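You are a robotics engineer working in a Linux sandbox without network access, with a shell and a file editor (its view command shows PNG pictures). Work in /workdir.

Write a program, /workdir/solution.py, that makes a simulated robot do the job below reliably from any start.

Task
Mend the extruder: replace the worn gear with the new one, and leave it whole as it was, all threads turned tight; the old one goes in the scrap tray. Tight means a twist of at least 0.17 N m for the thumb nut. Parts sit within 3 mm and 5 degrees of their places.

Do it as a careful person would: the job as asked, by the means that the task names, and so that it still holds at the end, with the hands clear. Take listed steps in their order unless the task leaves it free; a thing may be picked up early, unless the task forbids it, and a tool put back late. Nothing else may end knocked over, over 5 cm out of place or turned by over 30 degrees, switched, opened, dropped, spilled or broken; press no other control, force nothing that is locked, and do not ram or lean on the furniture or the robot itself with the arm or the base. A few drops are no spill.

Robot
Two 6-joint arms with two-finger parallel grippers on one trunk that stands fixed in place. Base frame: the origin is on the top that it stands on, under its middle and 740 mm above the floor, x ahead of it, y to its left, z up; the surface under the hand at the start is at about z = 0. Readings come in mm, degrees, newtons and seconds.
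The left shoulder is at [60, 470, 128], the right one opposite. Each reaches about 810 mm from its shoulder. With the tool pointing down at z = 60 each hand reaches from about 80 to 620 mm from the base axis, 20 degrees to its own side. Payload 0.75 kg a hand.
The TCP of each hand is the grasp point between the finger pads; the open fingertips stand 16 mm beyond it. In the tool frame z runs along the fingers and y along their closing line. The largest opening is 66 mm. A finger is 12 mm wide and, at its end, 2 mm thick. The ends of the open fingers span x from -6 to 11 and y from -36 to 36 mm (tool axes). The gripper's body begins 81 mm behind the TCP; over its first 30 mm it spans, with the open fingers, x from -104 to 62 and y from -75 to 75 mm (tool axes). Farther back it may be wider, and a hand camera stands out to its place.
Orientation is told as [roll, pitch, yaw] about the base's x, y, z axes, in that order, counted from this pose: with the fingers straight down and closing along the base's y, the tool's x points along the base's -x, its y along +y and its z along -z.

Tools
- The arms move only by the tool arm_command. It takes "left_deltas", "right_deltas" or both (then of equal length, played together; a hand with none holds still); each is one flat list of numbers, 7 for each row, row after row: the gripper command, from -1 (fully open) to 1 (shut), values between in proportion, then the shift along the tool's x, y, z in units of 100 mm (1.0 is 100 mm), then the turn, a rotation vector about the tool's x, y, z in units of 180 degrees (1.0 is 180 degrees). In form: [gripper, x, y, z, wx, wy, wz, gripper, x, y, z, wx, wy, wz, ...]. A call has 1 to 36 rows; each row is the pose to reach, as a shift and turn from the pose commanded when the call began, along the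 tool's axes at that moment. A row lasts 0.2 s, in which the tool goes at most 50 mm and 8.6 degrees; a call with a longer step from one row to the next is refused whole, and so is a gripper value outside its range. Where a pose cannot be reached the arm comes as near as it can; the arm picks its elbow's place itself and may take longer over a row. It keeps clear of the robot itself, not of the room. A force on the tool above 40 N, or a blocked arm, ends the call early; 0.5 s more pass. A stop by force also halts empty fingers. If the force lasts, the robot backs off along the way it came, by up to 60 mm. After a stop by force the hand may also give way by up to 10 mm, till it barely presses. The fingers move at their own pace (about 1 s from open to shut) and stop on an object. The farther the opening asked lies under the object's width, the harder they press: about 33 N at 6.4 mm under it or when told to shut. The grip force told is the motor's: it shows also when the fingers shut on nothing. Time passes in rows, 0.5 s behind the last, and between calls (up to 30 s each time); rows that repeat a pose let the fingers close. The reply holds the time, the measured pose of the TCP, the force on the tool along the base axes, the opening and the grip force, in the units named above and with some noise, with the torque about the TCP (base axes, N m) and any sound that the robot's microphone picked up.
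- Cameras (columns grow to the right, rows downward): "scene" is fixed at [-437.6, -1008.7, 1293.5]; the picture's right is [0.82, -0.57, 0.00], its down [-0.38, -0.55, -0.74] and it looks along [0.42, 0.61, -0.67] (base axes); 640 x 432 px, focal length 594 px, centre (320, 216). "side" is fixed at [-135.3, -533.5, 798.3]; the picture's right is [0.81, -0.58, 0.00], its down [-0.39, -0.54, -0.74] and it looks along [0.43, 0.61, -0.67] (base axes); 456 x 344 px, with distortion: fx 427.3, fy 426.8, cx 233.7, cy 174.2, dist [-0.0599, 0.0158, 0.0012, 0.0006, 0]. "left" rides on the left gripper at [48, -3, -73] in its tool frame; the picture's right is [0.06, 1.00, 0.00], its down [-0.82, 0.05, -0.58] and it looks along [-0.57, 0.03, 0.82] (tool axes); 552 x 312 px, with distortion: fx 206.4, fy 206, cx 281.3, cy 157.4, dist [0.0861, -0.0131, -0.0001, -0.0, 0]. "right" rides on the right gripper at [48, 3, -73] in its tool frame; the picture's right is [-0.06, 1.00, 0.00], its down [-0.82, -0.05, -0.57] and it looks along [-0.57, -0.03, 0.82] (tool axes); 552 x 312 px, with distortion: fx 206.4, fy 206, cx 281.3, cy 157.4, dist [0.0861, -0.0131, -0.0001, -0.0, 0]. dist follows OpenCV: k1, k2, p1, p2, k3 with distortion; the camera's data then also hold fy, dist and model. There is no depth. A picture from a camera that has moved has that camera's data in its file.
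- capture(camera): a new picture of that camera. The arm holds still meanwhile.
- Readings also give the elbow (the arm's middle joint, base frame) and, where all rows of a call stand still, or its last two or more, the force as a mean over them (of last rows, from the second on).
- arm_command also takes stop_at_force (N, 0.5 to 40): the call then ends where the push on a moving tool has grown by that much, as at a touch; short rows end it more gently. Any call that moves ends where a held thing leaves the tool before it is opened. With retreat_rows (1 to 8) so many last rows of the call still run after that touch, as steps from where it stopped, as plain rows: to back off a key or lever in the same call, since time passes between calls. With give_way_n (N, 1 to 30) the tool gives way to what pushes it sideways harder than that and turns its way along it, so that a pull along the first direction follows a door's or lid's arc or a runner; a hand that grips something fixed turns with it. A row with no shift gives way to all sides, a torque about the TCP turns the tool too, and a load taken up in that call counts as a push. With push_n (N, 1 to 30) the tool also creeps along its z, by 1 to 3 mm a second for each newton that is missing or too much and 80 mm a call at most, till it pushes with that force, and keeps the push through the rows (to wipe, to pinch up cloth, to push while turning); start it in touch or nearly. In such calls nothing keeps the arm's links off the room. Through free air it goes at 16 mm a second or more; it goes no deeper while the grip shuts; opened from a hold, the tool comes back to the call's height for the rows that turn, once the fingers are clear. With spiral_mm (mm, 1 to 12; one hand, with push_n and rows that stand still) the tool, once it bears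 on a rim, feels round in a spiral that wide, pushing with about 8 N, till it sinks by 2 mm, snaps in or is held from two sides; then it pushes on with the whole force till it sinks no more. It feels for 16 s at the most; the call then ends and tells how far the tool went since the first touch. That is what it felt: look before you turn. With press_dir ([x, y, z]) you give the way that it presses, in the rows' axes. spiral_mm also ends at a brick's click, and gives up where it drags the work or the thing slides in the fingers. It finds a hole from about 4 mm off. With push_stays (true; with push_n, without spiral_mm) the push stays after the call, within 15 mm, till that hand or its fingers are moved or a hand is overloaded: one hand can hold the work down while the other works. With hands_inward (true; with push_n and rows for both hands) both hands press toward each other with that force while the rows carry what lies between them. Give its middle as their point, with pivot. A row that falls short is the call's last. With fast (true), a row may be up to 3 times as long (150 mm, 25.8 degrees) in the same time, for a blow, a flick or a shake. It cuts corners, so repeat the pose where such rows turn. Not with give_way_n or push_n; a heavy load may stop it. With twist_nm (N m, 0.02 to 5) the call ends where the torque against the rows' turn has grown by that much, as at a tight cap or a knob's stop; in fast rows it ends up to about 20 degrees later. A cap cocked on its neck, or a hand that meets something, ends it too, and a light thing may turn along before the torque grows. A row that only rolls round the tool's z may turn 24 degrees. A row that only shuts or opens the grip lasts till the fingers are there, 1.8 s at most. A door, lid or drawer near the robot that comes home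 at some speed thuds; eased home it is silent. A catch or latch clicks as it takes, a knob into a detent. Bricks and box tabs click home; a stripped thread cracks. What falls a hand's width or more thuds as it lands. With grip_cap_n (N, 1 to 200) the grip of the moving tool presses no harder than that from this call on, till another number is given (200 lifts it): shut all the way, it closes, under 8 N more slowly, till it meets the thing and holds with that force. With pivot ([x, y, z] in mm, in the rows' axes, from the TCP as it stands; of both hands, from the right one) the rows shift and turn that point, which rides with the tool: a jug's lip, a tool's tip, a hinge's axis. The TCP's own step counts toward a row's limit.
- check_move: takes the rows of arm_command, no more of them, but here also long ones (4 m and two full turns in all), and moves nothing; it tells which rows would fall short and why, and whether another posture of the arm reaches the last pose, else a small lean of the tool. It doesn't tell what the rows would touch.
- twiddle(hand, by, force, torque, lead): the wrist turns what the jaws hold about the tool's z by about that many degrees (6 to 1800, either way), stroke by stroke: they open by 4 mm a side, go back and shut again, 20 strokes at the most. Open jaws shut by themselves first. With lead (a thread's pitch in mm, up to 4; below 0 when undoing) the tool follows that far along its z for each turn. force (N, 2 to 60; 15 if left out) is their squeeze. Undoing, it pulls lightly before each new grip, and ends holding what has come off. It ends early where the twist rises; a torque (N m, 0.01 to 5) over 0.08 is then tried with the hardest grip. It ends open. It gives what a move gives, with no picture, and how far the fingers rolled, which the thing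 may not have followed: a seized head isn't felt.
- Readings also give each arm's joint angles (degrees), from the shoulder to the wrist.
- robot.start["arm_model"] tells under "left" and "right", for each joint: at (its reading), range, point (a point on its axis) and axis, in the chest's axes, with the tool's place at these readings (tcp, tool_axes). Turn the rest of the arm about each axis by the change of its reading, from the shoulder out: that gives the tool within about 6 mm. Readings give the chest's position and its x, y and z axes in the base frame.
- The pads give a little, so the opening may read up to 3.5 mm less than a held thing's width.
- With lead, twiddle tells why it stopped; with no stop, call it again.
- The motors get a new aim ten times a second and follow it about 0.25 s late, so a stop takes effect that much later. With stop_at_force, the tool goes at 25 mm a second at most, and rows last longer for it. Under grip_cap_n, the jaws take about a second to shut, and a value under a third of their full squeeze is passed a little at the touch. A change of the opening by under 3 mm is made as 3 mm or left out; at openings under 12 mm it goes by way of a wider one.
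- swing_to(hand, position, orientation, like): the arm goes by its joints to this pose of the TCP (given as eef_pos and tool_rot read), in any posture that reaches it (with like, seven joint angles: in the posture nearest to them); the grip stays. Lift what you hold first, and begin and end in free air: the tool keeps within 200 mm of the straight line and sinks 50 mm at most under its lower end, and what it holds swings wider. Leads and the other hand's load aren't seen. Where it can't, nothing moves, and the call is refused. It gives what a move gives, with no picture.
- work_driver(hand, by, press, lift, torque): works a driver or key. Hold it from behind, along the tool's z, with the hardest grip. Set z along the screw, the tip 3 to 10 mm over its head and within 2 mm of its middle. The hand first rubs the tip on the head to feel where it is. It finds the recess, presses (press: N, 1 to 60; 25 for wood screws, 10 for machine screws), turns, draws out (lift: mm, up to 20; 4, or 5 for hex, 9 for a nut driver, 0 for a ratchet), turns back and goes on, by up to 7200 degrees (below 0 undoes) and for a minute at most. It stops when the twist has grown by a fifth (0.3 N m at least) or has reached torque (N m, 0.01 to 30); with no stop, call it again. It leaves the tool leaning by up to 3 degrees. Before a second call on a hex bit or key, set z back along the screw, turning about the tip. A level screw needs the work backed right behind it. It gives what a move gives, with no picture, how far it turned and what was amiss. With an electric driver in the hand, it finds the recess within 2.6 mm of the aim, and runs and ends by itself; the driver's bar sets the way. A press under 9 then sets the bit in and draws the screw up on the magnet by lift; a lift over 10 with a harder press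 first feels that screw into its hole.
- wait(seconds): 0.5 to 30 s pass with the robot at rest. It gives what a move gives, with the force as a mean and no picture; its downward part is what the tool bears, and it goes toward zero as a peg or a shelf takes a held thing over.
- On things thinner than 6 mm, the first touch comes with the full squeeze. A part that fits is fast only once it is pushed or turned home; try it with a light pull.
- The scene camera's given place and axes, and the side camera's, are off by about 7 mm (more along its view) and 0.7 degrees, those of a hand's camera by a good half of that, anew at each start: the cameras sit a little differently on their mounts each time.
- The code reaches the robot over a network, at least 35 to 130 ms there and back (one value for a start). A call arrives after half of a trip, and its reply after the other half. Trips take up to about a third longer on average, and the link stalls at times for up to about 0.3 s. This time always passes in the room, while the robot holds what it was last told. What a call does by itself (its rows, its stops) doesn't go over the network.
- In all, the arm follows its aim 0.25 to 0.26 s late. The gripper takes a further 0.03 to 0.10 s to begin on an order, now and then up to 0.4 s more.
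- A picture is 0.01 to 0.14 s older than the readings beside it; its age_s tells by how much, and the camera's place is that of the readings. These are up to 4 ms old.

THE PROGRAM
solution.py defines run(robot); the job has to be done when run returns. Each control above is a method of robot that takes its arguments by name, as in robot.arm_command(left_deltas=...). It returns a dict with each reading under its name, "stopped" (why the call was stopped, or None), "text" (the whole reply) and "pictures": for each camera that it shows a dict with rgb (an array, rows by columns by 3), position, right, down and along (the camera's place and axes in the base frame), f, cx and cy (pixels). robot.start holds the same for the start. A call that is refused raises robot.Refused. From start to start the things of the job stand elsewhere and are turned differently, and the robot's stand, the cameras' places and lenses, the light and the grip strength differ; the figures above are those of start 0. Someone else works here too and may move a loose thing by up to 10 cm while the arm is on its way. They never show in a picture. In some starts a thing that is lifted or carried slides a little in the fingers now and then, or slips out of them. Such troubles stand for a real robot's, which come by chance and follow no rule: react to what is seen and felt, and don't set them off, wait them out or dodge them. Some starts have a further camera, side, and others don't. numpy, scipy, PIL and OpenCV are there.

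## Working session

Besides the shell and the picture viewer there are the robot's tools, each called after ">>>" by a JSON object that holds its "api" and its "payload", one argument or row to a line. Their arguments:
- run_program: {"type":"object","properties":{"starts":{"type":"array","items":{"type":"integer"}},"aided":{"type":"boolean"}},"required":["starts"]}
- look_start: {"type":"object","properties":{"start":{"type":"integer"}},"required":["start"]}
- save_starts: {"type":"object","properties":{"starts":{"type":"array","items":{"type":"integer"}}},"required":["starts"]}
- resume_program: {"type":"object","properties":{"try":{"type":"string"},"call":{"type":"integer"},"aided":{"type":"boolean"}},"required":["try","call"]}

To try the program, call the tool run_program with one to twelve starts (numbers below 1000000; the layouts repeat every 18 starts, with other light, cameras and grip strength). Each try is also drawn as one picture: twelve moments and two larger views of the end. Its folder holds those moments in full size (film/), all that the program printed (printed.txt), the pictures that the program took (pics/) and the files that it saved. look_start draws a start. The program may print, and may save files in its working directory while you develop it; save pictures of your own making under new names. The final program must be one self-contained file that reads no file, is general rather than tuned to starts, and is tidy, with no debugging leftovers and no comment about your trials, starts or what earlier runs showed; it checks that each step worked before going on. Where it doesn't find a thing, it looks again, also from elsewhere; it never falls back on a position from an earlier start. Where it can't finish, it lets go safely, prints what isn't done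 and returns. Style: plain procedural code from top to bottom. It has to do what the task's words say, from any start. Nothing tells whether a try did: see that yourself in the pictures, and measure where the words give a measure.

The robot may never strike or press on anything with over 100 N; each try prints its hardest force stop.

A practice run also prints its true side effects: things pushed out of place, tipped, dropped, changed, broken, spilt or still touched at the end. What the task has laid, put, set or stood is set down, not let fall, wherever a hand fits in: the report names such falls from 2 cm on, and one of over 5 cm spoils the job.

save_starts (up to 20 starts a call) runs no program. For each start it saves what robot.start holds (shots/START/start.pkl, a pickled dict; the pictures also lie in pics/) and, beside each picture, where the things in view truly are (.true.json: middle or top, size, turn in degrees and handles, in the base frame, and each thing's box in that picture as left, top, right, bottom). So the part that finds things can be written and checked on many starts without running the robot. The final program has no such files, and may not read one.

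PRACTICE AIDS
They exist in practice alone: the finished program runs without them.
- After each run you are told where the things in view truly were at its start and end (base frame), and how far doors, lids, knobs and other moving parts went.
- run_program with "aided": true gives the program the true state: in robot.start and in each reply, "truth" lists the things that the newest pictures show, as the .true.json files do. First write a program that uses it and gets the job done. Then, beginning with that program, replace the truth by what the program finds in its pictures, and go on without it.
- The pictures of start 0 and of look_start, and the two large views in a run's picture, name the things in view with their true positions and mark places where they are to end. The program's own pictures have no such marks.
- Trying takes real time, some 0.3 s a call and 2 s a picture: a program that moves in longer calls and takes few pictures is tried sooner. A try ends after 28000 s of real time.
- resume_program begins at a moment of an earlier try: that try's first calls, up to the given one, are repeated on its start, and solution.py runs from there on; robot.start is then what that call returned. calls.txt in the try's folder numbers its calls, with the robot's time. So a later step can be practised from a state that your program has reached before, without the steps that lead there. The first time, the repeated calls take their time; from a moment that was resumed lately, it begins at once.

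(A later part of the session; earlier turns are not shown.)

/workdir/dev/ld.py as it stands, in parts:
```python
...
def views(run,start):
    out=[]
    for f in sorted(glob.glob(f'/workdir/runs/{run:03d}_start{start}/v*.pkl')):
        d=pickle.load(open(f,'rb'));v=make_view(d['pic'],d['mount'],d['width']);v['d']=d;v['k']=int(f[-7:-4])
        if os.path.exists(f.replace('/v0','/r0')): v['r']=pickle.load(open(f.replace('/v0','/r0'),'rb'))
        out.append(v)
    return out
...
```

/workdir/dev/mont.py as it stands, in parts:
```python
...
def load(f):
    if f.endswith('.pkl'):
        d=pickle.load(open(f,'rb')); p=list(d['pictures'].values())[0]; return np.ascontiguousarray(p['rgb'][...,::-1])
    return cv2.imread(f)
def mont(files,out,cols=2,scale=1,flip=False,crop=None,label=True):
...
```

```bash
cd /workdir; cat dev/kin.py dev/parts.py dev/arm.py dev/hooks.py
```

```text
JOINTS = [0, 1, 3, 4, 5, 6]
DOWN = np.diag([-1.0, 1.0, -1.0])

def read_tool(r, hand):
    return frame(Rot.from_euler("xyz", r[hand + "_tool_rot"], degrees=True).as_matrix() @ DOWN, r[hand + "_eef_pos"])

def chain(model, chest, q):
    """Tool frame and Jacobian (mm and degrees for each degree) at six joint angles."""
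    T, axes, points = frame(p=chest), [], []
    for j, angle in zip(JOINTS, q):
        axis, point = unit(np.array(model["axis"][j])), np.array(model["point"][j])
        axes.append(T[:3, :3] @ axis), points.append(carry(T, point))
        R = spin(axis * (angle - model["at"][j]))
        T = T @ frame(R, point - R @ point)
    T = T @ frame(Rot.from_matrix(np.array(model["tool_axes"]).T).as_matrix(), model["tcp"])
    return T, np.vstack([np.radians(np.cross(axes, T[:3, 3] - np.array(points))).T, np.array(axes).T])

def gap(A, B):
    return np.r_[B[:3, 3] - A[:3, 3], turn_of(B @ inv(A))]

def solve(model, chest, T, q):
    q = np.array(q, float)
    for _ in range(30):
        now, J = chain(model, chest, q)
        step = np.linalg.solve(J.T @ J + 1e-4 * np.eye(6), J.T @ gap(now, T))
        q += step * min(1, 20 / (np.abs(step).max() + 1e-9))
        if np.abs(step).max() < 1e-4:
            break
    return q
# ---------------------------------------------------------------- the extruder
# Every part is drawn where it sits in the whole extruder: x along the base plate, z up from the table.

STUD_A, STUD_B, SHAFT, PIN, POST = (-66.0, 0.0), (42.0, 16.0), (-25.0, 0.0), (6.8, 0.0), (42.0, -16.0)
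FRAME = [slab(-89.7, 89.7, -51.8, 51.8, 0, 9.4, 0.01, "base"), slab(-79.9, 66.1, -28, 28, 48.7, 54.8, 0.01, "deck"),
         slab(-72, 60, -20, 20, 9.4, 48.7, 0.01, "base", edges=False), disc(*SHAFT, 7.25, 57.5, 65.5, "brass"),
         disc(*SHAFT, 3, 65.5, 101, "steel", edges=False), disc(*STUD_A, 9, 55, 80, "deck", edges=False),
         disc(*STUD_A, 2.5, 80, 97, "steel", edges=False), disc(*STUD_B, 2.5, 79, 97, "steel", edges=False),
         disc(*STUD_B, 4, 55, 79.1, "steel", edges=False), disc(*POST, 4, 55, 79.1, "steel", edges=False)]
SHAPES = {
    "knob": [disc(*SHAFT, 13.65, 90.3, 107.3, "green")],
    "nut A": [disc(*STUD_A, 11.55, 86, 98.9, "brass")],
    "nut B": [disc(*STUD_B, 11.55, 86, 98.9, "brass")],
    "cover": [slab(-78.05, 56.05, -26, 26, 80, 86, 8.3, "orange", [(*PIN, 13.8)])],
    "lever": [slab(33, 51, -49.8, 26, 67.1, 79, 5.3, "blue"), slab(21, 36, -6, 6, 77, 79, 0.01, "blue"),
              disc(23.7, 0, 8, 70, 76.6, "white")],
    "worn gear": [disc(*PIN, 23, 57.5, 65.5, "brown", edges=False), disc(*PIN, 6.7, 65.5, 79, "brown", edges=False)],
    "new gear": [disc(*PIN, 22.5, 57.5, 65.5, "white"), disc(*PIN, 6.7, 65.5, 79, "brass")],
}
# ---------------------------------------------------------------- the arms

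from types import SimpleNamespace
S = SimpleNamespace()
TIP = 16.3
STIFF = np.array([1e9, 4.0, 4.0, 1e9, 2.5, 1e9])
PLAY = np.array([0.15, 0.35, 0.28, 0.1, 0.14, 0.1])

def begin(robot):
    S.robot, S.now, S.chest = robot, dict(robot.start), np.array(robot.start["chest position"])
    S.arm = {}
    for hand in ("left", "right"):
        S.arm[hand] = SimpleNamespace(model=robot.start["arm_model"][hand], bias=np.zeros(6), grip=-1.0, held=None,
                                      aim=read_tool(S.now, hand), mount=None)

def joints(hand):
    return solve(S.arm[hand].model, S.chest, read_tool(S.now, hand), np.array(S.now[hand + "_joint angles"])[JOINTS])

def tool(hand):
    """Where the tool truly is, as far as the last look tells."""
    arm = S.arm[hand]
    return chain(arm.model, S.chest, joints(hand) + arm.bias)[0]

def width(hand):
    return S.now[hand + "_width"]

def call(hand, name, /, **kw):
    reply = getattr(S.robot, name)(**kw)
    S.now.update(reply)
    trace(hand, name, kw, reply)
    return reply

def play(hand, poses, **kw):
    """Run rows through poses given as the arm reads them."""
    arm = S.arm[hand]
    for k in range(0, len(poses), 36):
        rows = []
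        for T in poses[k:k + 36]:
            D = inv(arm.aim) @ T
            rows += [arm.grip, *(D[:3, 3] / 100), *(turn_of(D) / 180)]
        reply = call(hand, "arm_command", **{hand + "_deltas": [float(v) for v in rows]}, **kw)
        arm.aim = T
        if reply["stopped"] or "push_n" in kw or "give_way_n" in kw:
            arm.aim = read_tool(S.now, hand)
            break
    return reply

def as_read(hand, T):
    arm = S.arm[hand]
    return chain(arm.model, S.chest, solve(arm.model, S.chest, T, joints(hand) + arm.bias) - arm.bias)[0]

def steps(A, B, mm, degrees=7.0):
    g = gap(A, B)
    n = int(max(np.linalg.norm(g[:3]) / mm, np.linalg.norm(g[3:]) / degrees)) + 1
    return [frame(spin(g[3:] * t) @ A[:3, :3], A[:3, 3] + g[:3] * t) for t in np.arange(1, n + 1) / n]

def move(hand, T, mm=30.0, **kw):
    path = steps(S.arm[hand].aim, as_read(hand, T), mm)
    return play(hand, path + path[-1:], **kw)

def lag(hand):
    """How far each motor's aim lies ahead of its joint, from the torque that it tells."""
    J = chain(S.arm[hand].model, S.chest, joints(hand))[1]
    F = np.array(S.now[hand + "_wrist_force"])
    M = np.array(S.now[hand + "_moment"]) + np.cross([0, 0, 0.2], F)
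    return -(np.degrees(J[:3]).T @ F / 1000 + J[3:].T @ M) / STIFF

def settle(hand, T, tol=0.5, tol_z=1.0, tries=10):
    """Work the joints through their friction till the tool stands at T."""
    arm = S.arm[hand]
    for _ in range(tries):
        g = gap(tool(hand), T)
        if np.hypot(*g[:2]) < tol and abs(g[2]) < tol_z and np.abs(g[3:]).max() < 0.8:
            return True
        q = joints(hand)
        J = chain(arm.model, S.chest, q + arm.bias)[1]
        weight = np.array([1, 1, 0.6, 0.8, 0.8, 1.0])
        A = J * weight[:, None]
        want = np.linalg.solve(A.T @ A + np.diag([0.3, 1.5, 1.0, 0.1, 0.1, 0.01]), A.T @ (weight * g))
        ahead = np.where(STIFF < 10, PLAY * np.clip(want / 0.08, -1, 1) - lag(hand), 0)
        c = solve(arm.model, S.chest, arm.aim, q)
        play(hand, [chain(arm.model, S.chest, c + want + 0.7 * ahead)[0]] * 3)
    return False

def open_to(hand, mm, **kw):
    arm = S.arm[hand]
    arm.grip = float(np.clip(1 - mm / 33.0, -1, 1))
    return play(hand, [arm.aim], **kw)

def picture(hand):
    return S.robot.capture(camera=hand)["pictures"][hand]

def calibrate(hand):
    arm = S.arm[hand]
    pics = [(S.robot.start["pictures"][hand], S.robot.start[hand + "_width"])]
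    arm.mount, good = fit_mount(pics, inv(read_tool(S.robot.start, hand)) @ camera_frame(pics[0][0]))

def whole():
    return FRAME + [s for name in S.fitted for s in SHAPES[name]]

def look(hand, span=12, yaws=(0,), doubt=(3.0, 1.5)):
    """Take a picture and correct the arm's readings by where it shows the extruder."""
    arm = S.arm[hand]
    view = make_view(picture(hand), arm.mount, width(hand))
    T = inv(tool(hand) @ arm.mount) @ S.place
    bodies = [(whole(), T)]
    if arm.held:
        bodies.append((SHAPES[arm.held], inv(arm.mount) @ arm.hold))
    centre = carry(inv(S.place), tool(hand)[:3, 3])
    bodies[0] = (whole(), seek_body(view, bodies, 0, span, yaws, centre=centre)[0])
    fit = fit_body(view, bodies, 0, [doubt[0]] * 3 + [doubt[1]] * 3, (5, 3, 2, 1.5), centre=centre, prior=T)
    true = S.place @ inv(fit["T"]) @ inv(arm.mount)
    note(hand, "look", view, [fit], gap(tool(hand), true))
    if fit["good"] > 0.45 and fit["count"] > 30:
        q = joints(hand)
        arm.bias = solve(arm.model, S.chest, true, q + arm.bias) - q
    return view

def upright(x, y, tip_z, yaw):
    """The tool pointing down, in the extruder's frame."""
    return flat(x, y, tip_z + TIP, yaw) @ frame(DOWN)
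import pickle as _pk
_n = [0, 0]
np.set_printoptions(suppress=True, linewidth=220, precision=1)
def trace(hand, name, kw, r):
    _n[0] += 1
    k = {a: b for a, b in kw.items() if 'deltas' not in a}
    t = carry(inv(S.place), tool(hand)[:3, 3] + TIP * tool(hand)[:3, 2]) if getattr(S, 'place', None) is not None else tool(hand)[:3, 3]
    extra = [l for l in r['text'].split('\n') if not l.startswith(('left_', 'right_', 'time', 'chest', 'left joints', 'right joints'))]
    print(f"#{_n[0]} {hand[0]} {name[:4]} tip", t, 'F', r[hand + '_wrist_force'], 'Mz', r[hand + '_moment'][2], 'w', r[hand + '_width'], r[hand + '_grip_force'], k or '', r['stopped'] or '', extra or '')
def note(hand, tag, view, fits, extra=None):
    _n[1] += 1
    print(f'  v{_n[1]} {tag}', [(round(float(f['good']), 2), f['count']) for f in fits], extra if extra is not None else '')
    a = S.arm[hand]
    _pk.dump(dict(tag=tag, hand=hand, pic=view['pic'], mount=a.mount, width=width(hand), read=read_tool(S.now, hand), tool=tool(hand), place=getattr(S, 'place', None), fitted=list(S.fitted), held=a.held, hold=getattr(a, 'hold', None),
                  fits=[{k: (v if k != 'e' else dict(P=v['P'])) for k, v in f.items() if k in ('T', 'e', 'hit', 'good', 'count', 'sd')} for f in fits]), open(f'v{_n[1]:03d}.pkl', 'wb'))
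_picture = picture
def picture(hand):
    _n[0] += 1
    return _picture(hand)
```

```bash
cd /workdir; cat dev/x2.py; cat dev/x3.py; cat dev/show.py dev/ld.py
```

```text
def servo(hand, T, n=2):
    for _ in range(n):
        move(hand, S.place @ T); look(hand)
    settle(hand, S.place @ T); look(hand)
def roll(hand, by, rise=0.0, **kw):
    A = S.arm[hand].aim; n = int(abs(by) / 22) + 1
    path = [A @ flat(0, 0, -rise * k / n, by * k / n) for k in range(1, n + 1)]
    arm = S.arm[hand]; rows = []
    for k in range(1, n + 1):
        rows += [arm.grip, 0, 0, -rise * k / n / 100, 0, 0, by * k / n / 180]
    r = call(hand, 'arm_command', **{hand + '_deltas': rows}, **kw)
    arm.aim = read_tool(S.now, hand) if r['stopped'] else path[-1]
    return r
def truth(hand, names):
    r = S.robot.capture(camera=hand); _n[0] += 1
    out = [t for t in r['truth'] if t['name'] in names]
    print('   truth', [(t['name'], t['centre'], t['yaw'], t['tilt']) for t in out])
    return out
def tipz(h):
    return carry(inv(S.place), tool(h)[:3, 3])[2] - TIP
def take(h, name, T, opening):
    open_to(h, opening)
    servo(h, flat(0, 0, 112 - T[2, 3] + TIP) @ T, 1)
    move(h, S.place @ flat(0, 0, 2) @ T, 6); settle(h, S.place @ T); look(h)
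    open_to(h, 0); look(h)
def lift(h, name, T):
    move(h, S.place @ flat(0, 0, 12) @ T, 2); look(h)
    move(h, S.place @ flat(0, 0, 55) @ T, 4)
    S.fitted.remove(name); S.arm[h].held = name; S.arm[h].hold = inv(T); look(h)
def park(h, P, yaw, low, opening):
    move(h, S.place @ upright(*P, 140, yaw)); move(h, S.place @ upright(*P, low + 20, yaw))
    move(h, S.place @ upright(*P, low - 12, yaw), 3, stop_at_force=4); look(h)
    open_to(h, opening); S.arm[h].held = None
    move(h, S.place @ upright(*P, 40, yaw), 8); look(h)
    move(h, S.place @ upright(*P, 80, yaw)); look(h)
    move(h, S.place @ upright(*P, 135, yaw))
def tour(h):
    for x, y, z, yaw in ((0, 0, 125, 90), (-40, 10, 110, 90), (30, 10, 110, 90), (30, 25, 108, 90), (20, 0, 110, 30), (30, 0, 110, 0), (-30, 0, 110, 0), (0, -15, 110, -70), (0, 0, 125, 30), (0, 0, 130, 90)):
        move(h, S.place @ upright(x, y, z, yaw)); look(h)
def undo(h, name, stud):
    open_to(h, 36)
    servo(h, upright(*stud, 110, 90), 1)
    move(h, S.place @ upright(*stud, 93, 90), 6); settle(h, S.place @ upright(*stud, 91, 90)); look(h)
    roll(h, 210)
    for i in range(10):
        open_to(h, 0)
        roll(h, -270, 0.6)
        if i == 9: break
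        open_to(h, 36)
        roll(h, 270, float(np.clip(91 + 0.6 * (i + 1) - tipz(h), -1, 1)))
    look(h); truth(h, ('thumb nut',))
    T = upright(*stud, tipz(h), 150)
    lift(h, name, T)
def run(robot):
    begin(robot); h = 'left'; calibrate(h)
    ex = [t for t in robot.start['truth'] if t['name'] == 'extruder'][0]
    S.place = flat(*ex['centre'][:2], 0, ex['yaw']); S.fitted = ['knob', 'nut A', 'nut B', 'cover', 'lever', 'worn gear']
    move('right', flat(280, -280, 250) @ frame(DOWN))
    move(h, S.place @ upright(0, 0, 150, 90)); look(h, 45, (-6, -3, 0, 3, 6), (10, 4))
    T = upright(*SHAFT, 94, 90); take(h, 'knob', T, 42); lift(h, 'knob', T); park(h, (-70, -95), 90, 4, 42)
    undo(h, 'nut A', STUD_A); park(h, (-20, -95), 90, 4, 36)
    undo(h, 'nut B', STUD_B); park(h, (30, -95), 90, 4, 36)
    tour(h)
    T = upright(-10, 0, 77, 0); take(h, 'cover', T, 64); lift(h, 'cover', T); park(h, (-10, 105), 0, 0, 64)
    tour(h)
    T = upright(42, -30, 68, 90); take(h, 'lever', T, 36); lift(h, 'lever', T); park(h, (110, -95), 90, 0, 36)
    tour(h)
    T = upright(*PIN, 69, 0); take(h, 'worn gear', T, 30); lift(h, 'worn gear', T); park(h, (-130, 0), 0, 10, 30)
    tour(h)
def snap(h, tag):
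    a = S.arm[h]; view = make_view(picture(h), a.mount, width(h)); note(h, tag, view, [])
    _pk.dump({k: v for k, v in S.now.items() if k not in ('pictures',)}, open(f'r{_n[1]:03d}.pkl', 'wb'))
def run(robot):
    begin(robot); calibrate('left'); calibrate('right')
    tr = {t['name']: t for t in robot.start['truth']}; _pk.dump(dict(robot.start), open('start.pkl', 'wb'))
    ex = tr['extruder']
    S.place = flat(*ex['centre'][:2], 0, ex['yaw']); S.fitted = ['knob', 'nut A', 'nut B', 'cover', 'lever', 'worn gear']
    side = dict(left=1, right=-1)
    def rest(h): move(h, flat(250, 330 * side[h], 270) @ frame(DOWN))
    def reach(h, p): return np.hypot(p[0] - 60, p[1] - 470 * side[h])
    def at(h, x, y, z, yaw): move(h, upright(x, y, z, yaw))
    for h in side:
        p = read_tool(S.now, h)[:3, 3]; move(h, flat(p[0], p[1], max(p[2], 230)) @ frame(DOWN)); rest(h)
    cam = robot.capture(camera='scene'); _pk.dump(cam, open('scene.pkl', 'wb'))
    for h in side:
        snap(h, 'rest')
        if reach(h, ex['centre']) < 560:
            for x, y, z, yaw in ((0, 0, 170, 90), (0, 0, 130, 90), (-40, 0, 130, 90), (40, 10, 130, 90), (0, 30, 130, 90), (0, 0, 130, 45), (0, 0, 130, 0 if h == 'left' else 180), (0, 0, 130, -60 if h == 'left' else 240), (0, 0, 150, 30 if h == 'left' else 150), (0, 0, 130, 90), (0, -80, 130, 90), (0, -100, 60, 90)):
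                T = S.place @ upright(x, y, z, yaw)
                if reach(h, T[:3, 3]) < 560 and T[0, 3] > 130: move(h, T); snap(h, 'ex')
            move(h, flat(0, 0, 150 - tool(h)[2, 3]) @ tool(h))
        for name in ('new gear', 'scrap tray'):
            if name in tr and reach(h, tr[name]['centre']) < 540:
                x, y, _ = tr[name]['centre']
                for z, yaw in ((160, 0), (90, 0), (90, 50), (40, 50), (40, -40), (160, -40)):
                    at(h, x, y, z, yaw); snap(h, name)
        rest(h)
import sys;sys.path.insert(0,'/workdir/dev')
from dbg import *;from mont import mont
import argparse,glob
def getv(run,k):
    d=pickle.load(open(glob.glob(f'/workdir/runs/{int(run):03d}_*')[0]+f'/v{k:03d}.pkl','rb'));v=make_view(d['pic'],d['mount'],d['width']);v['d']=d;return v
if __name__=='__main__':
    a=argparse.ArgumentParser();a.add_argument('run');a.add_argument('k',type=int,nargs='+');a.add_argument('-c',type=int,default=3);a.add_argument('-s',type=int,default=2);a.add_argument('--crop',type=int,nargs=4,default=(130,0,430,190));a.add_argument('--raw',action='store_true')
    a=a.parse_args();ims=[]
    for k in a.k:
        v=getv(a.run,k);im=np.ascontiguousarray(overlay(v,[],[] if a.raw else v['d']['fits'],a.s,a.crop));cv2.putText(im,f"{k} {v['d']['tag']}",(3,14),0,.5,(0,255,255),1);ims.append(im)
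    mont(ims,'/workdir/pics/m.png',min(a.c,len(ims)))
import sys,glob,pickle,os;sys.path.insert(0,'/workdir/dev')
from dbg import *;from mont import mont
exec(open('/workdir/dev/parts.py').read())
def views(run,start):
    out=[]
    for f in sorted(glob.glob(f'/workdir/runs/{run:03d}_start{start}/v*.pkl')):
        d=pickle.load(open(f,'rb'));v=make_view(d['pic'],d['mount'],d['width']);v['d']=d;v['k']=int(f[-7:-4])
        if os.path.exists(f.replace('/v0','/r0')): v['r']=pickle.load(open(f.replace('/v0','/r0'),'rb'))
        out.append(v)
    return out
STARTS=[1,2,3,4,5,6,7,8,9,10,14,17]
def start(s): return pickle.load(open(f'/workdir/runs/014_start{s}/start.pkl','rb'))
```

```bash
cd /workdir; cat dev/dbg.py dev/mont.py dev/bundle.py dev/t7.py dev/t9.py; ls runs runs/013_start0 | head -40; cat shots/0/pics/000_scene.true.json | head -c 3500
```

```text
from vis import *
import pickle
from fing2 import pose as fpose
from fing import rpy
exec(open('/workdir/dev/kin.py').read())
np.set_printoptions(suppress=True,linewidth=200,precision=2)
def overlay(view,bodies,fits=(),scale=3,crop=None,ground='table',gamma=0.75,allw=False):
    im=(255*(view['rgb']/255)**gamma).astype(np.uint8)[...,::-1]
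    im=cv2.resize(np.ascontiguousarray(im),None,fx=scale,fy=scale,interpolation=cv2.INTER_CUBIC)
    S=lambda uv:tuple(np.round(((np.array(uv)+.5)*scale-.5)*8).astype(int).tolist())
    cs,_=cv2.findContours((view['free']>.5).astype(np.uint8),cv2.RETR_LIST,cv2.CHAIN_APPROX_SIMPLE)
    cv2.drawContours(im,[c*scale for c in cs],-1,(120,120,0),1)
    if fits:
        for f in fits:
            if 'e' not in f: continue
            uv=pixels(view['pic'],plane(carry(f['T'],f['e']['P'])))
            for p,h in zip(uv,f['hit']): cv2.circle(im,S(p),10,(255,255,0) if h else (255,0,255),-1,cv2.LINE_AA,3)
    else:
        for k,(sh,T) in enumerate(bodies):
            if allw:
                P=np.vstack([outline(s,inv(T)[:3,3],1.5)[0] for s in sh]);Q=carry(T,P)
            else: Q=carry(T,model_edges(view,bodies,k,ground)['P'])
            for p in pixels(view['pic'],plane(Q)): cv2.circle(im,S(p),8,(255,255,0),-1,cv2.LINE_AA,3)
    if crop: im=im[crop[1]*scale:crop[3]*scale,crop[0]*scale:crop[2]*scale]
    return im
FM,FX=pickle.load(open('/workdir/dev/fing.pkl','rb'))
def mount0(h='left',k=0):
    R,t=fpose(h,FX[k]);return frame(p=[-3.35,0,0])@frame(spin([0,-.69,0]))@frame(R,t)
def loadview(f,h='left',mount=None):
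    d=pickle.load(open(f,'rb'));m=mount0(h) if mount is None else mount
    v=make_view(d['pictures'][h],m,d[h+'_width']);v['tool']=frame(rpy(*d[h+'_tool_rot']),d[h+'_eef_pos']);v['cam']=v['tool']@m;v['d']=d
    return v
import sys,pickle,cv2,numpy as np,glob
def load(f):
    if f.endswith('.pkl'):
        d=pickle.load(open(f,'rb')); p=list(d['pictures'].values())[0]; return np.ascontiguousarray(p['rgb'][...,::-1])
    return cv2.imread(f)
def mont(files,out,cols=2,scale=1,flip=False,crop=None,label=True):
    ims=[]
    for f in files:
        im=load(f) if isinstance(f,str) else f
        if crop: im=im[crop[1]:crop[3],crop[0]:crop[2]]
        if flip: im=im[::-1,::-1]
        im=cv2.resize(np.ascontiguousarray(im),None,fx=scale,fy=scale,interpolation=cv2.INTER_CUBIC)
        if label and isinstance(f,str): cv2.putText(im,f.split('/')[-1][:-4],(3,14),0,0.5,(0,255,255),1)
        ims.append(im)
    H=max(i.shape[0] for i in ims);W=max(i.shape[1] for i in ims)
    ims=[cv2.copyMakeBorder(i,0,H-i.shape[0],0,W-i.shape[1],0) for i in ims]
    while len(ims)%cols: ims.append(np.zeros_like(ims[0]))
    cv2.imwrite(out,np.vstack([np.hstack(ims[i:i+cols]) for i in range(0,len(ims),cols)]))
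if __name__=='__main__':
    import argparse
    a=argparse.ArgumentParser();a.add_argument('f',nargs='+');a.add_argument('-o',default='/workdir/pics/m.png');a.add_argument('-c',type=int,default=2);a.add_argument('-s',type=float,default=1);a.add_argument('--flip',action='store_true');a.add_argument('--crop',type=int,nargs=4)
    a=a.parse_args(); mont(a.f,a.o,a.c,a.s,a.flip,a.crop)
from dbg import *
def points(shape,like,eye,f):
    return np.vstack([outline(s,eye,4.5/f*np.linalg.norm(np.r_[l['c'],l['z'][1]]-eye),l)[0] for s,l in zip(shape,like) if l['edges']])
def bundle(make,par,views,free,reaches=(3,2,2,1.5),psd=2.0,verbose=True):
    """views: dicts with 'T' (camera<-body), optional 'others','ground','state','sigma'"""
    par=dict(par);par0=dict(par);nf=len(free)
    for reach in reaches:
        rows=[]
        for v in views:
            mk=lambda p:make(p,v.get('state'))
            sh=mk(par);T=v['T'];f=v['pic']['f'];eye=inv(T)[:3,3]
            e=model_edges(v,[(sh,T)]+v.get('others',[]),0,v.get('ground','table'))
            s,w=find_edges(v,plane(carry(T,e['P'])),e['n'],e['step'],reach)
            ac=lambda T_,P:f*(plane(carry(T_,P))*e['n']).sum(1);a0=ac(T,e['P']);c=e['P'].mean(0)
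            Jp=np.array([(ac(nudge(T,.01*d,c),e['P'])-a0)/.01 for d in np.eye(6)]).T
            Jg=np.array([(ac(T,points(mk({**par,k:par[k]+.01}),sh,eye,f)[e['index']])-a0)/.01 for k in free]).T.reshape(len(s),nf)
            rows.append([s,w,Jp,Jg,c,np.zeros(6),e])
        g=np.zeros(nf);g0=np.array([par[k]-par0[k] for k in free])
        for scale in np.geomspace(reach,.4,8):
            H=np.eye(nf)/psd**2;b=-H@g0;keep=[]
            for (s,w,Jp,Jg,c,x,e),v in zip(rows,views):
                r=s-Jp@x-Jg@g;W=w/(1+(r/scale)**2)**2/.5**2
                A=np.linalg.inv(Jp.T@(Jp*W[:,None])+np.diag(1/np.array(v.get('sigma',[5,5,5,3,3,3.]))**2));B=Jp.T@(Jg*W[:,None]);bp=Jp.T@(W*s)
                H=H+Jg.T@(Jg*W[:,None])-B.T@A@B;b=b+Jg.T@(W*s)-B.T@A@bp;keep.append((A,B,bp))
            g=np.linalg.solve(H,b)
            for row,(A,B,bp) in zip(rows,keep): row[5]=A@(bp-B@g)
        for k,d in zip(free,g): par[k]+=d
        R=[]
        for (s,w,Jp,Jg,c,x,e),v in zip(rows,views):
            v['T']=nudge(v['T'],x,c);r=s-Jp@x-Jg@g;R.append(r[w>.2]);v['fit']=dict(T=v['T'],e=e,hit=(abs(r)<.8)&(w>.2),r=r,w=w)
        R=np.concatenate(R)
    sd=np.sqrt(np.diag(np.linalg.inv(H)))
    if verbose:
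        print('median |r| %.3f inliers %.2f'%(np.median(abs(R)),np.mean(abs(R)<.8)))
        print(', '.join(f'{k}={par[k]:.2f}±{s:.2f}' for k,s in zip(free,sd)))
    return par
from rect import *
from bundle import bundle
TONES.update(deck=(108,108,112),base=(62,63,66),brown=(95,75,55))
P=dict(cx0=-78.1,cx1=56.1,cy=26.1,cz0=80.2,cz1=86,cr=8.5,wx=6.8,wr=13.8,nr=11.55,nz=98.9,kr=13.55,kz0=90.2,kz1=107.5,bx=89.7,by=51.8,bz=9.6,dx0=-79.8,dx1=65.8,dy=28.4,dz0=49.5,dz1=55.2,
 lx0=33,lx1=51,ly0=-50,ly1=26,lr=5.5,kx=-25.1,lz0=67,lz1=79,qx=20.5,qy=6,qz=76,ex=23,er=8,ez=75,px=-25.1,pr=7.3,pz=65.5,gx=6.8,gr=20.6,gz=65.5,hr=4.4,hx=42,hy=16,bxh=42,byh=16)
def make(p,state):
    globals().update(p)
    s=[slab(-bx,bx,-by,by,0,bz,0.01,'base'),slab(dx0,dx1,-dy,dy,dz0,dz1,0.01,'deck'),slab(-72,60,-20,20,8,50,0.01,'base',edges=False),
       disc(px,0,pr,57.5,pz,'brass'),disc(-25.1,0,3,65,101,'steel',edges=False),disc(-66,0,9,55,80,'deck',edges=False),disc(-66,0,2.5,80,97,'steel',edges=False),disc(42,16,2.5,79,97,'steel',edges=False),
       disc(42,16,4,67,79.1,'steel',edges=False),disc(42,-16,4,67,79.1,'steel',edges=False),disc(42,16,7,55,67,'deck',edges=False),disc(42,-16,7,55,67,'deck',edges=False)]
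    if 'knob' in state: s+=[disc(kx,0,kr,kz0,kz1,'green')]
    if 'nut A' in state: s+=[disc(-66,0,nr,cz1,nz,'brass')]
    if 'nut B' in state: s+=[disc(42,16,nr,cz1,nz,'brass')]
    if 'cover' in state: s+=[slab(cx0,cx1,-cy,cy,cz0,cz1,cr,'orange',[(wx,0,wr)])]
    if 'lever' in state: s+=[slab(lx0,lx1,ly0,ly1,lz0,lz1,lr,'blue'),slab(qx,36,-qy,qy,qz,lz1,.01,'blue'),disc(ex,0,er,70,ez,'white')]
    if 'worn gear' in state: s+=[disc(6.8,0,23,57.5,65.5,'brown',edges=False),disc(6.8,0,6.7,65.5,79,'brown',edges=False)]
    return s
V=[]
for k in [1,2,3,4,10,11,12,13,20,21,22]+list(range(48,61))+list(range(67,80))+list(range(85,96)):
    v=getv(13,k);v['state']=v['d']['fitted'];v['T']=fit_body(v,[(make(P,v['state']),v['d']['fits'][0]['T'])],0,[3,3,3,1,1,1],(3,2,2,1.5),centre=(0,0,70))['T'];v['k']=k;V.append(v)
p=bundle(make,P,V,[k for k in P if k not in('cz1','gx','gr','gz','hr','hx','hy','bxh','byh')])
prev=None
for v in V:
    d=v['d'];Tt=d['place']@inv(v['T'])@inv(d['mount']);print(v['k'],(Tt[:3,3]-d['read'][:3,3]).round(1),turn_of(Tt@inv(d['read'])).round(1),v['fit']['hit'].mean().round(2),v['fit']['hit'].sum())
mont([overlay(v,None,[v['fit']],scale=2,crop=(100,0,460,190)) for v in V if v['k'] in (48,51,53,55,60,67,78,86,90)],'/workdir/pics/m.png',3)
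from ld import *
from scipy.optimize import least_squares
D=pickle.load(open('e14.pkl','rb'));RR=[];XX=[];TT=[]
for (s,h),rows in D.items():
    st=start(s);m=st['arm_model'][h];ch=np.array(st['chest position']);rows=[r for r in rows if r['good']>.55]
    def res(x,raw=False):
        out=[]
        for r in rows:
            tool=frame(p=x[15:18])@chain(m,ch,r['q']+x[:6])[0];pl=r['place']@flat(x[12],x[13],0,x[14])
            true=pl@inv(r['T'])@inv(nudge(r['mount'],x[6:12],inv(r['mount'])[:3,3]))
            out.append(gap(tool,true))
        if raw: return np.array(out)
        return np.r_[(np.array(out)/[.3,.3,.3,.15,.15,.1]).ravel(),x/np.array([1,1,1,3,3,3,.5,.5,.5,.5,.5,.5,.3,.3,.3,3,3,3])]
    x=least_squares(res,np.zeros(18)).x;R=res(x,True);RR.append(R);XX.append(x)
    print(s,h[0],'bias',x[:6].round(1),'mount',x[6:12].round(1),'off',x[15:].round(1),'res',R.std(0).round(2))
    for r,e in zip(rows,R):
        J=chain(m,ch,r['q'])[1];F=np.array(r['F']);M=np.array(r['M'])+np.cross([0,0,.2],F);tau=-(np.degrees(J[:3]).T@F/1000+J[3:].T@M)
        TT.append(np.r_[tau,np.linalg.solve(J,e)])
print(np.vstack(RR).std(0),np.sqrt((np.array(XX)**2).mean(0)).round(2))
TT=np.array(TT);print('tau sd',TT[:,:6].std(0),'dq sd',TT[:,6:].std(0));print(np.corrcoef(TT.T)[:6,6:].round(2))
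runs:
002_start1
003_start0
004_start0
005_start0
006_start0
007_start0
008_start0
009_start0
010_start0
011_start0
012_start0
013_start0
014_start1
014_start10
014_start14
014_start17
014_start2
014_start3
014_start4
014_start5
014_start6
014_start7
014_start8
014_start9

runs/013_start0:
calls.txt
film
film.png
pics
printed.txt
solution.py
v001.pkl
v002.pkl
v003.pkl
v004.pkl
v005.pkl
v006.pkl
v007.pkl
{"time_s": 0.0, "things": [{"name": "extruder", "centre": [242.0, 126.0, 50.0], "size": [180.0, 104.0, 100.0], "yaw": -50.0, "tilt": 0, "foot_top_z": [0.0, 100.0], "box": [261, 212, 326, 256]}, {"name": "new gear", "centre": [309.0, 370.0, 15.0], "size": [47.0, 48.0, 22.0], "yaw": -112.0, "tilt": 0, "foot_top_z": [4.0, 26.0], "box": [266, 183, 280, 194]}, {"name": "idler lever", "centre": [254.0, 93.0, 73.0], "size": [35.0, 76.0, 12.0], "yaw": -50.0, "tilt": 0, "foot_top_z": [67.0, 79.0], "box": [299, 228, 308, 238]}, {"name": "extruder cover", "centre": [235.0, 135.0, 83.0], "size": [134.0, 52.0, 6.0], "yaw": -50.0, "tilt": 0, "foot_top_z": [80.0, 86.0], "box": [267, 209, 313, 229]}, {"name": "thumb nut", "centre": [200.0, 177.0, 93.0], "size": [24.0, 24.0, 13.0], "yaw": -50.0, "tilt": 0, "foot_top_z": [86.0, 99.0], "box": [269, 209, 277, 217]}, {"name": "thumb nut", "centre": [281.0, 104.0, 92.0], "size": [24.0, 24.0, 13.0], "yaw": -50.0, "tilt": 0, "foot_top_z": [86.0, 99.0], "box": [304, 213, 312, 220]}, {"name": "feed knob", "centre": [226.0, 146.0, 99.0], "size": [28.0, 28.0, 18.0], "yaw": -50.0, "tilt": 0, "foot_top_z": [90.0, 108.0], "box": [281, 209, 290, 220]}, {"name": "worn gear", "centre": [246.0, 121.0, 68.0], "size": [47.0, 48.0, 22.0], "yaw": -50.0, "tilt": 0, "foot_top_z": [58.0, 79.0], "box": [288, 219, 301, 232]}, {"name": "extruder tray", "top": [404.0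, -216.0, 4.0], "size": [154.0, 154.0], "yaw": -99.0}, {"name": "scrap tray", "centre": [404.0, -216.0, 8.0], "size": [160.0, 160.0, 16.0], "yaw": -99.0, "tilt": 0, "foot_top_z": [0.0, 16.0], "box": [369, 257, 444, 314]}, {"name": "extruder spares tray", "centre": [309.0, 370.0, 8.0], "size": [160.0, 160.0, 16.0], "yaw": -112.0, "tilt": 0, "foot_top_z": [0.0, 16.0], "box": [247, 170, 299, 207]}, {"name": "extruder leaflet", "centre": [579.0, 141.0, 133.0], "size": [420.0, 193.0, 265.0], "yaw": -95.0, "tilt": 0, "foot_top_z": [0.0, 265.0], "box": [341, 96, 439, 245]}]}
```

View /workdir/start0/pics/000_scene.png

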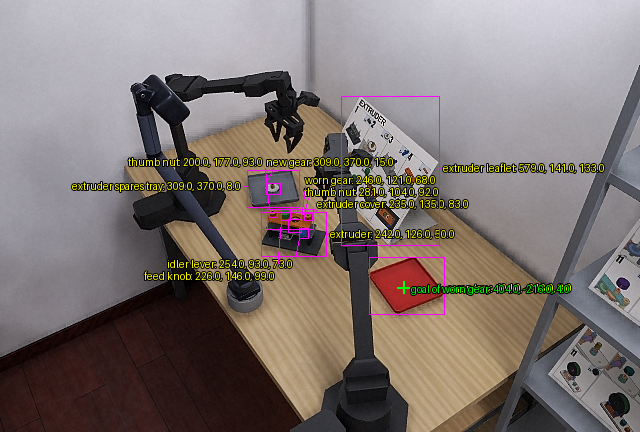

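```bash
cd /workdir; python3 - <<'E'
import pickle,glob
for f in sorted(glob.glob('runs/013_start0/v*.pkl')):
    d=pickle.load(open(f,'rb'));print(f[-7:-4],d['held'],round(d['width']),len(d['fitted']),end=' | ')
E
python3 dev/show.py 13 4 6 7 9 13 16 18 20 22 63 65 67 80 83 85 89 91 93 -c 3 -s 1 --crop 0 0 552 312 --raw
```

```text
001 None 66 6 | 002 None 42 6 | 003 None 42 6 | 004 None 42 6 | 005 None 27 6 | 006 None 27 6 | 007 knob 27 5 | 008 knob 27 5 | 009 None 42 5 | 010 None 42 5 | 011 None 36 5 | 012 None 36 5 | 013 None 36 5 | 014 None 22 5 | 015 None 22 5 | 016 nut A 22 4 | 017 nut A 22 4 | 018 None 36 4 | 019 None 36 4 | 020 None 36 4 | 021 None 36 4 | 022 None 36 4 | 023 None 22 4 | 024 None 22 4 | 025 nut B 22 3 | 026 nut B 22 3 | 027 None 36 3 | 028 None 36 3 | 029 None 36 3 | 030 None 36 3 | 031 None 36 3 | 032 None 36 3 | 033 None 36 3 | 034 None 36 3 | 035 None 36 3 | 036 None 36 3 | 037 None 36 3 | 038 None 36 3 | 039 None 64 3 | 040 None 64 3 | 041 None 64 3 | 042 None 51 3 | 043 None 51 3 | 044 cover 51 2 | 045 cover 51 2 | 046 None 64 2 | 047 None 64 2 | 048 None 64 2 | 049 None 64 2 | 050 None 64 2 | 051 None 64 2 | 052 None 64 2 | 053 None 64 2 | 054 None 64 2 | 055 None 64 2 | 056 None 64 2 | 057 None 64 2 | 058 None 36 2 | 059 None 36 2 | 060 None 36 2 | 061 None 17 2 | 062 None 17 2 | 063 lever 17 1 | 064 lever 17 1 | 065 None 36 1 | 066 None 36 1 | 067 None 36 1 | 068 None 36 1 | 069 None 36 1 | 070 None 36 1 | 071 None 36 1 | 072 None 36 1 | 073 None 36 1 | 074 None 36 1 | 075 None 36 1 | 076 None 36 1 | 077 None 30 1 | 078 None 30 1 | 079 None 30 1 | 080 None 13 1 | 081 None 13 1 | 082 worn gear 13 0 | 083 worn gear 13 0 | 084 None 30 0 | 085 None 30 0 | 086 None 30 0 | 087 None 30 0 | 088 None 30 0 | 089 None 30 0 | 090 None 30 0 | 091 None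 30 0 | 092 None 30 0 | 093 None 30 0 | 094 None 30 0 | 095 None 30 0 | 
```

View /workdir/pics/m.png

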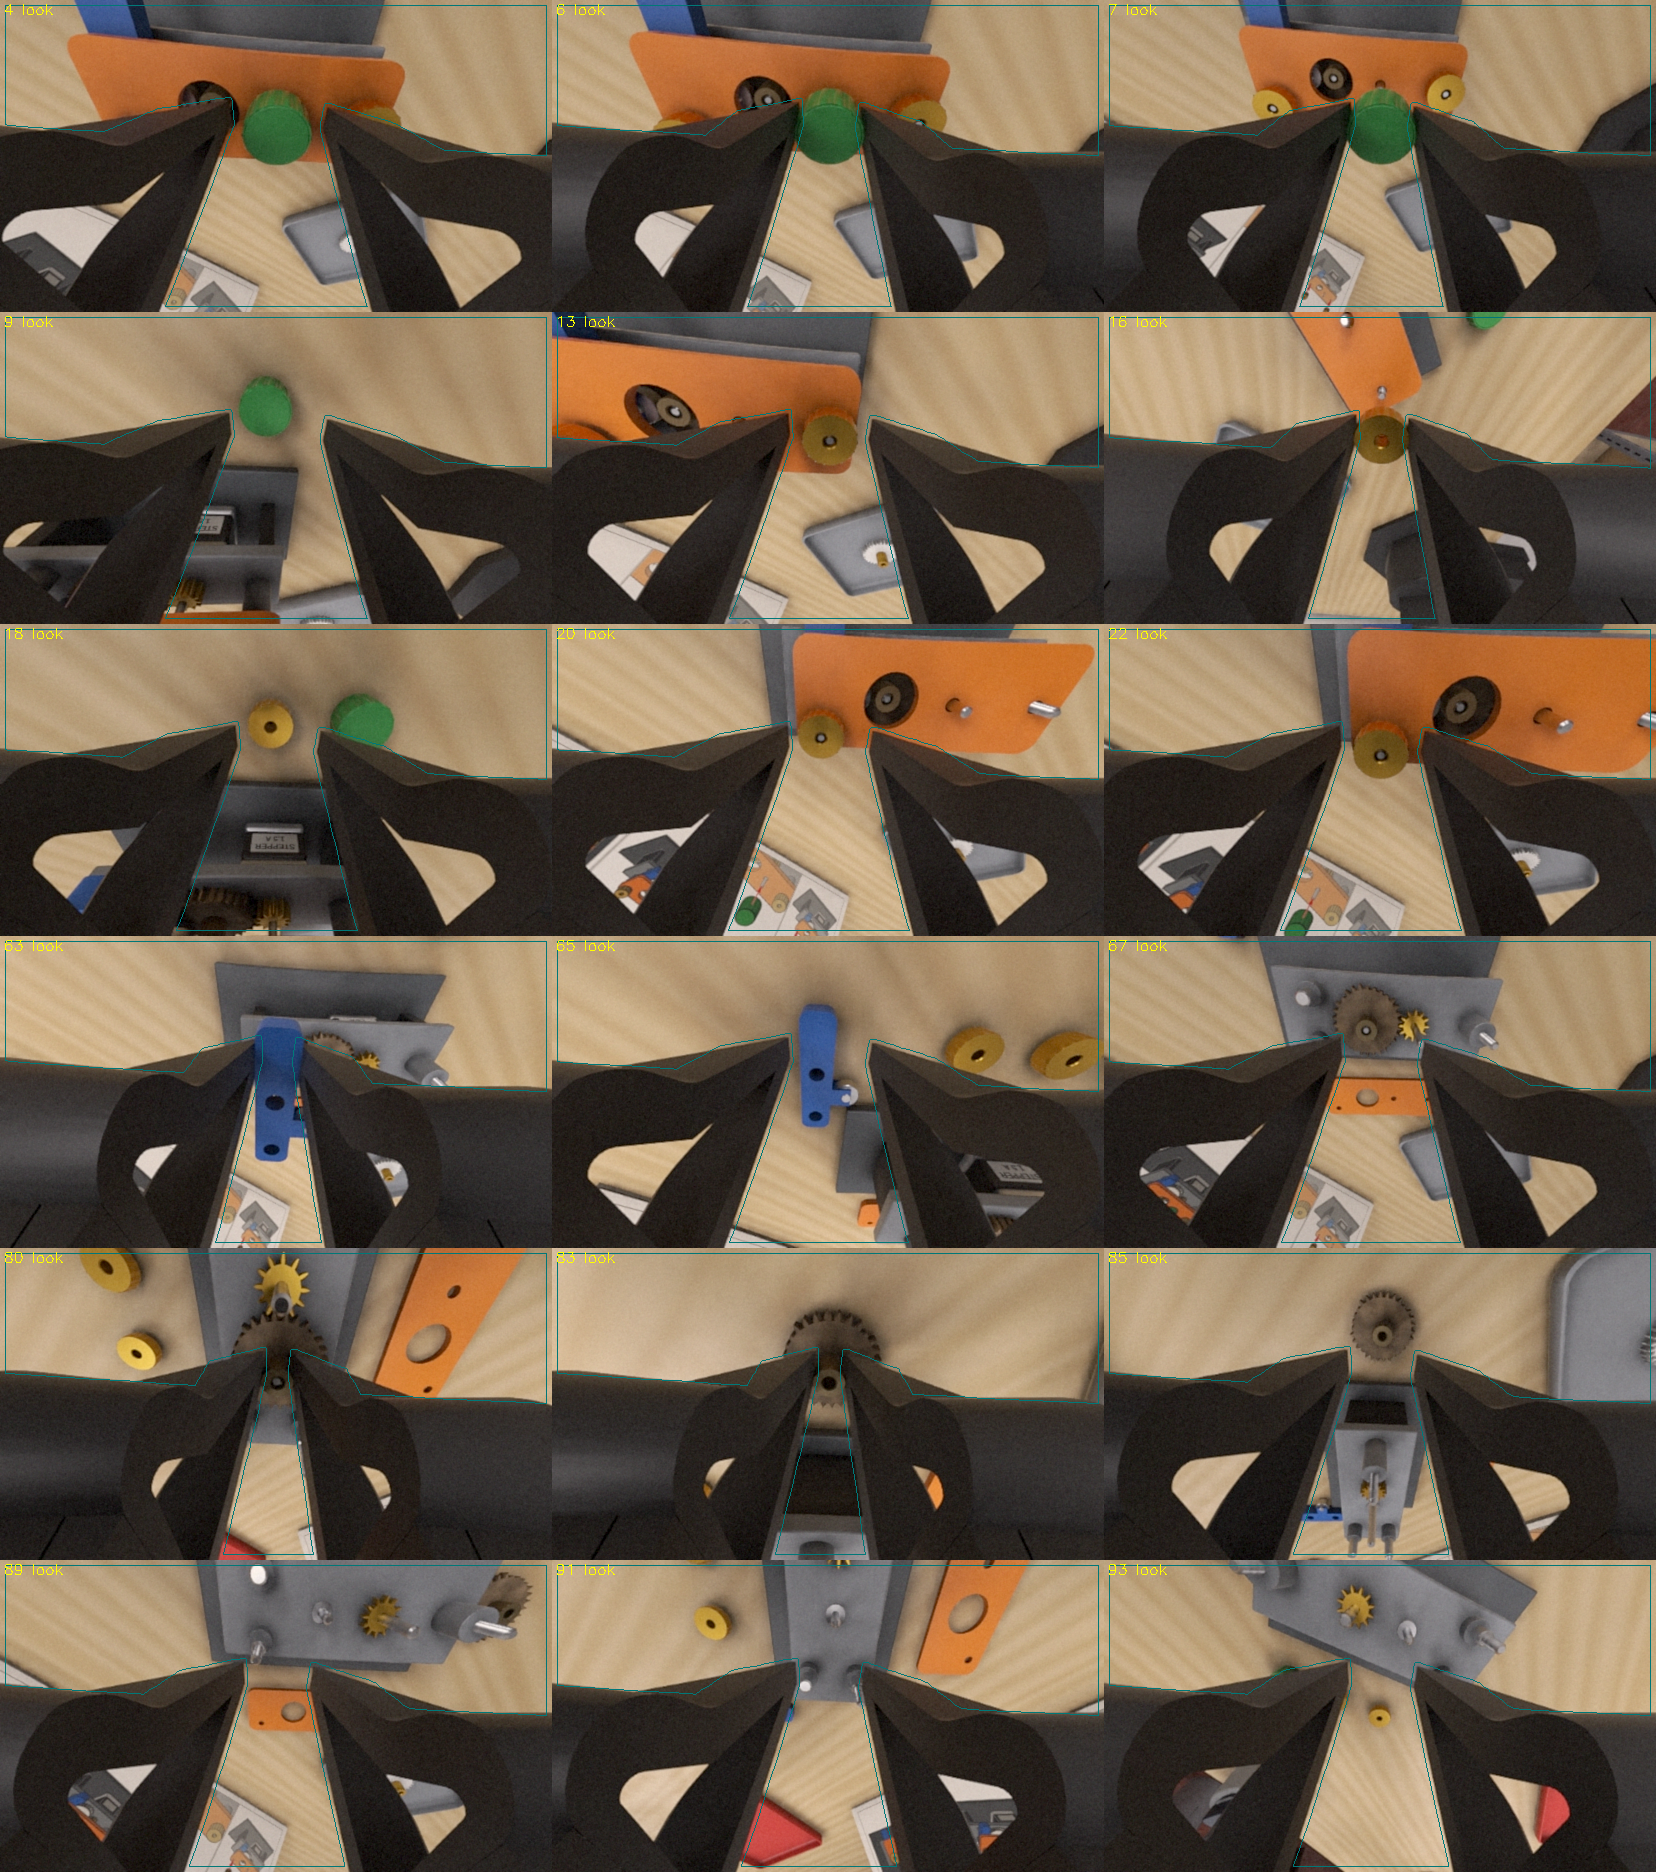

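```bash
cd /workdir/dev; python3 - <<'E'
from ld import *
ims=[]
for s in (1,3,7):
    V=views(14,s)
    sel=[v for v in V if v['d']['tag']=='new gear'][:5:2]+[v for v in V if v['d']['tag']=='scrap tray'][:1]
    for v in sel: ims.append(np.ascontiguousarray(v['rgb'].astype(np.uint8)[...,::-1]))
mont(ims,'/workdir/pics/m.png',4,0.9)
E
```

```text
(no output)
```

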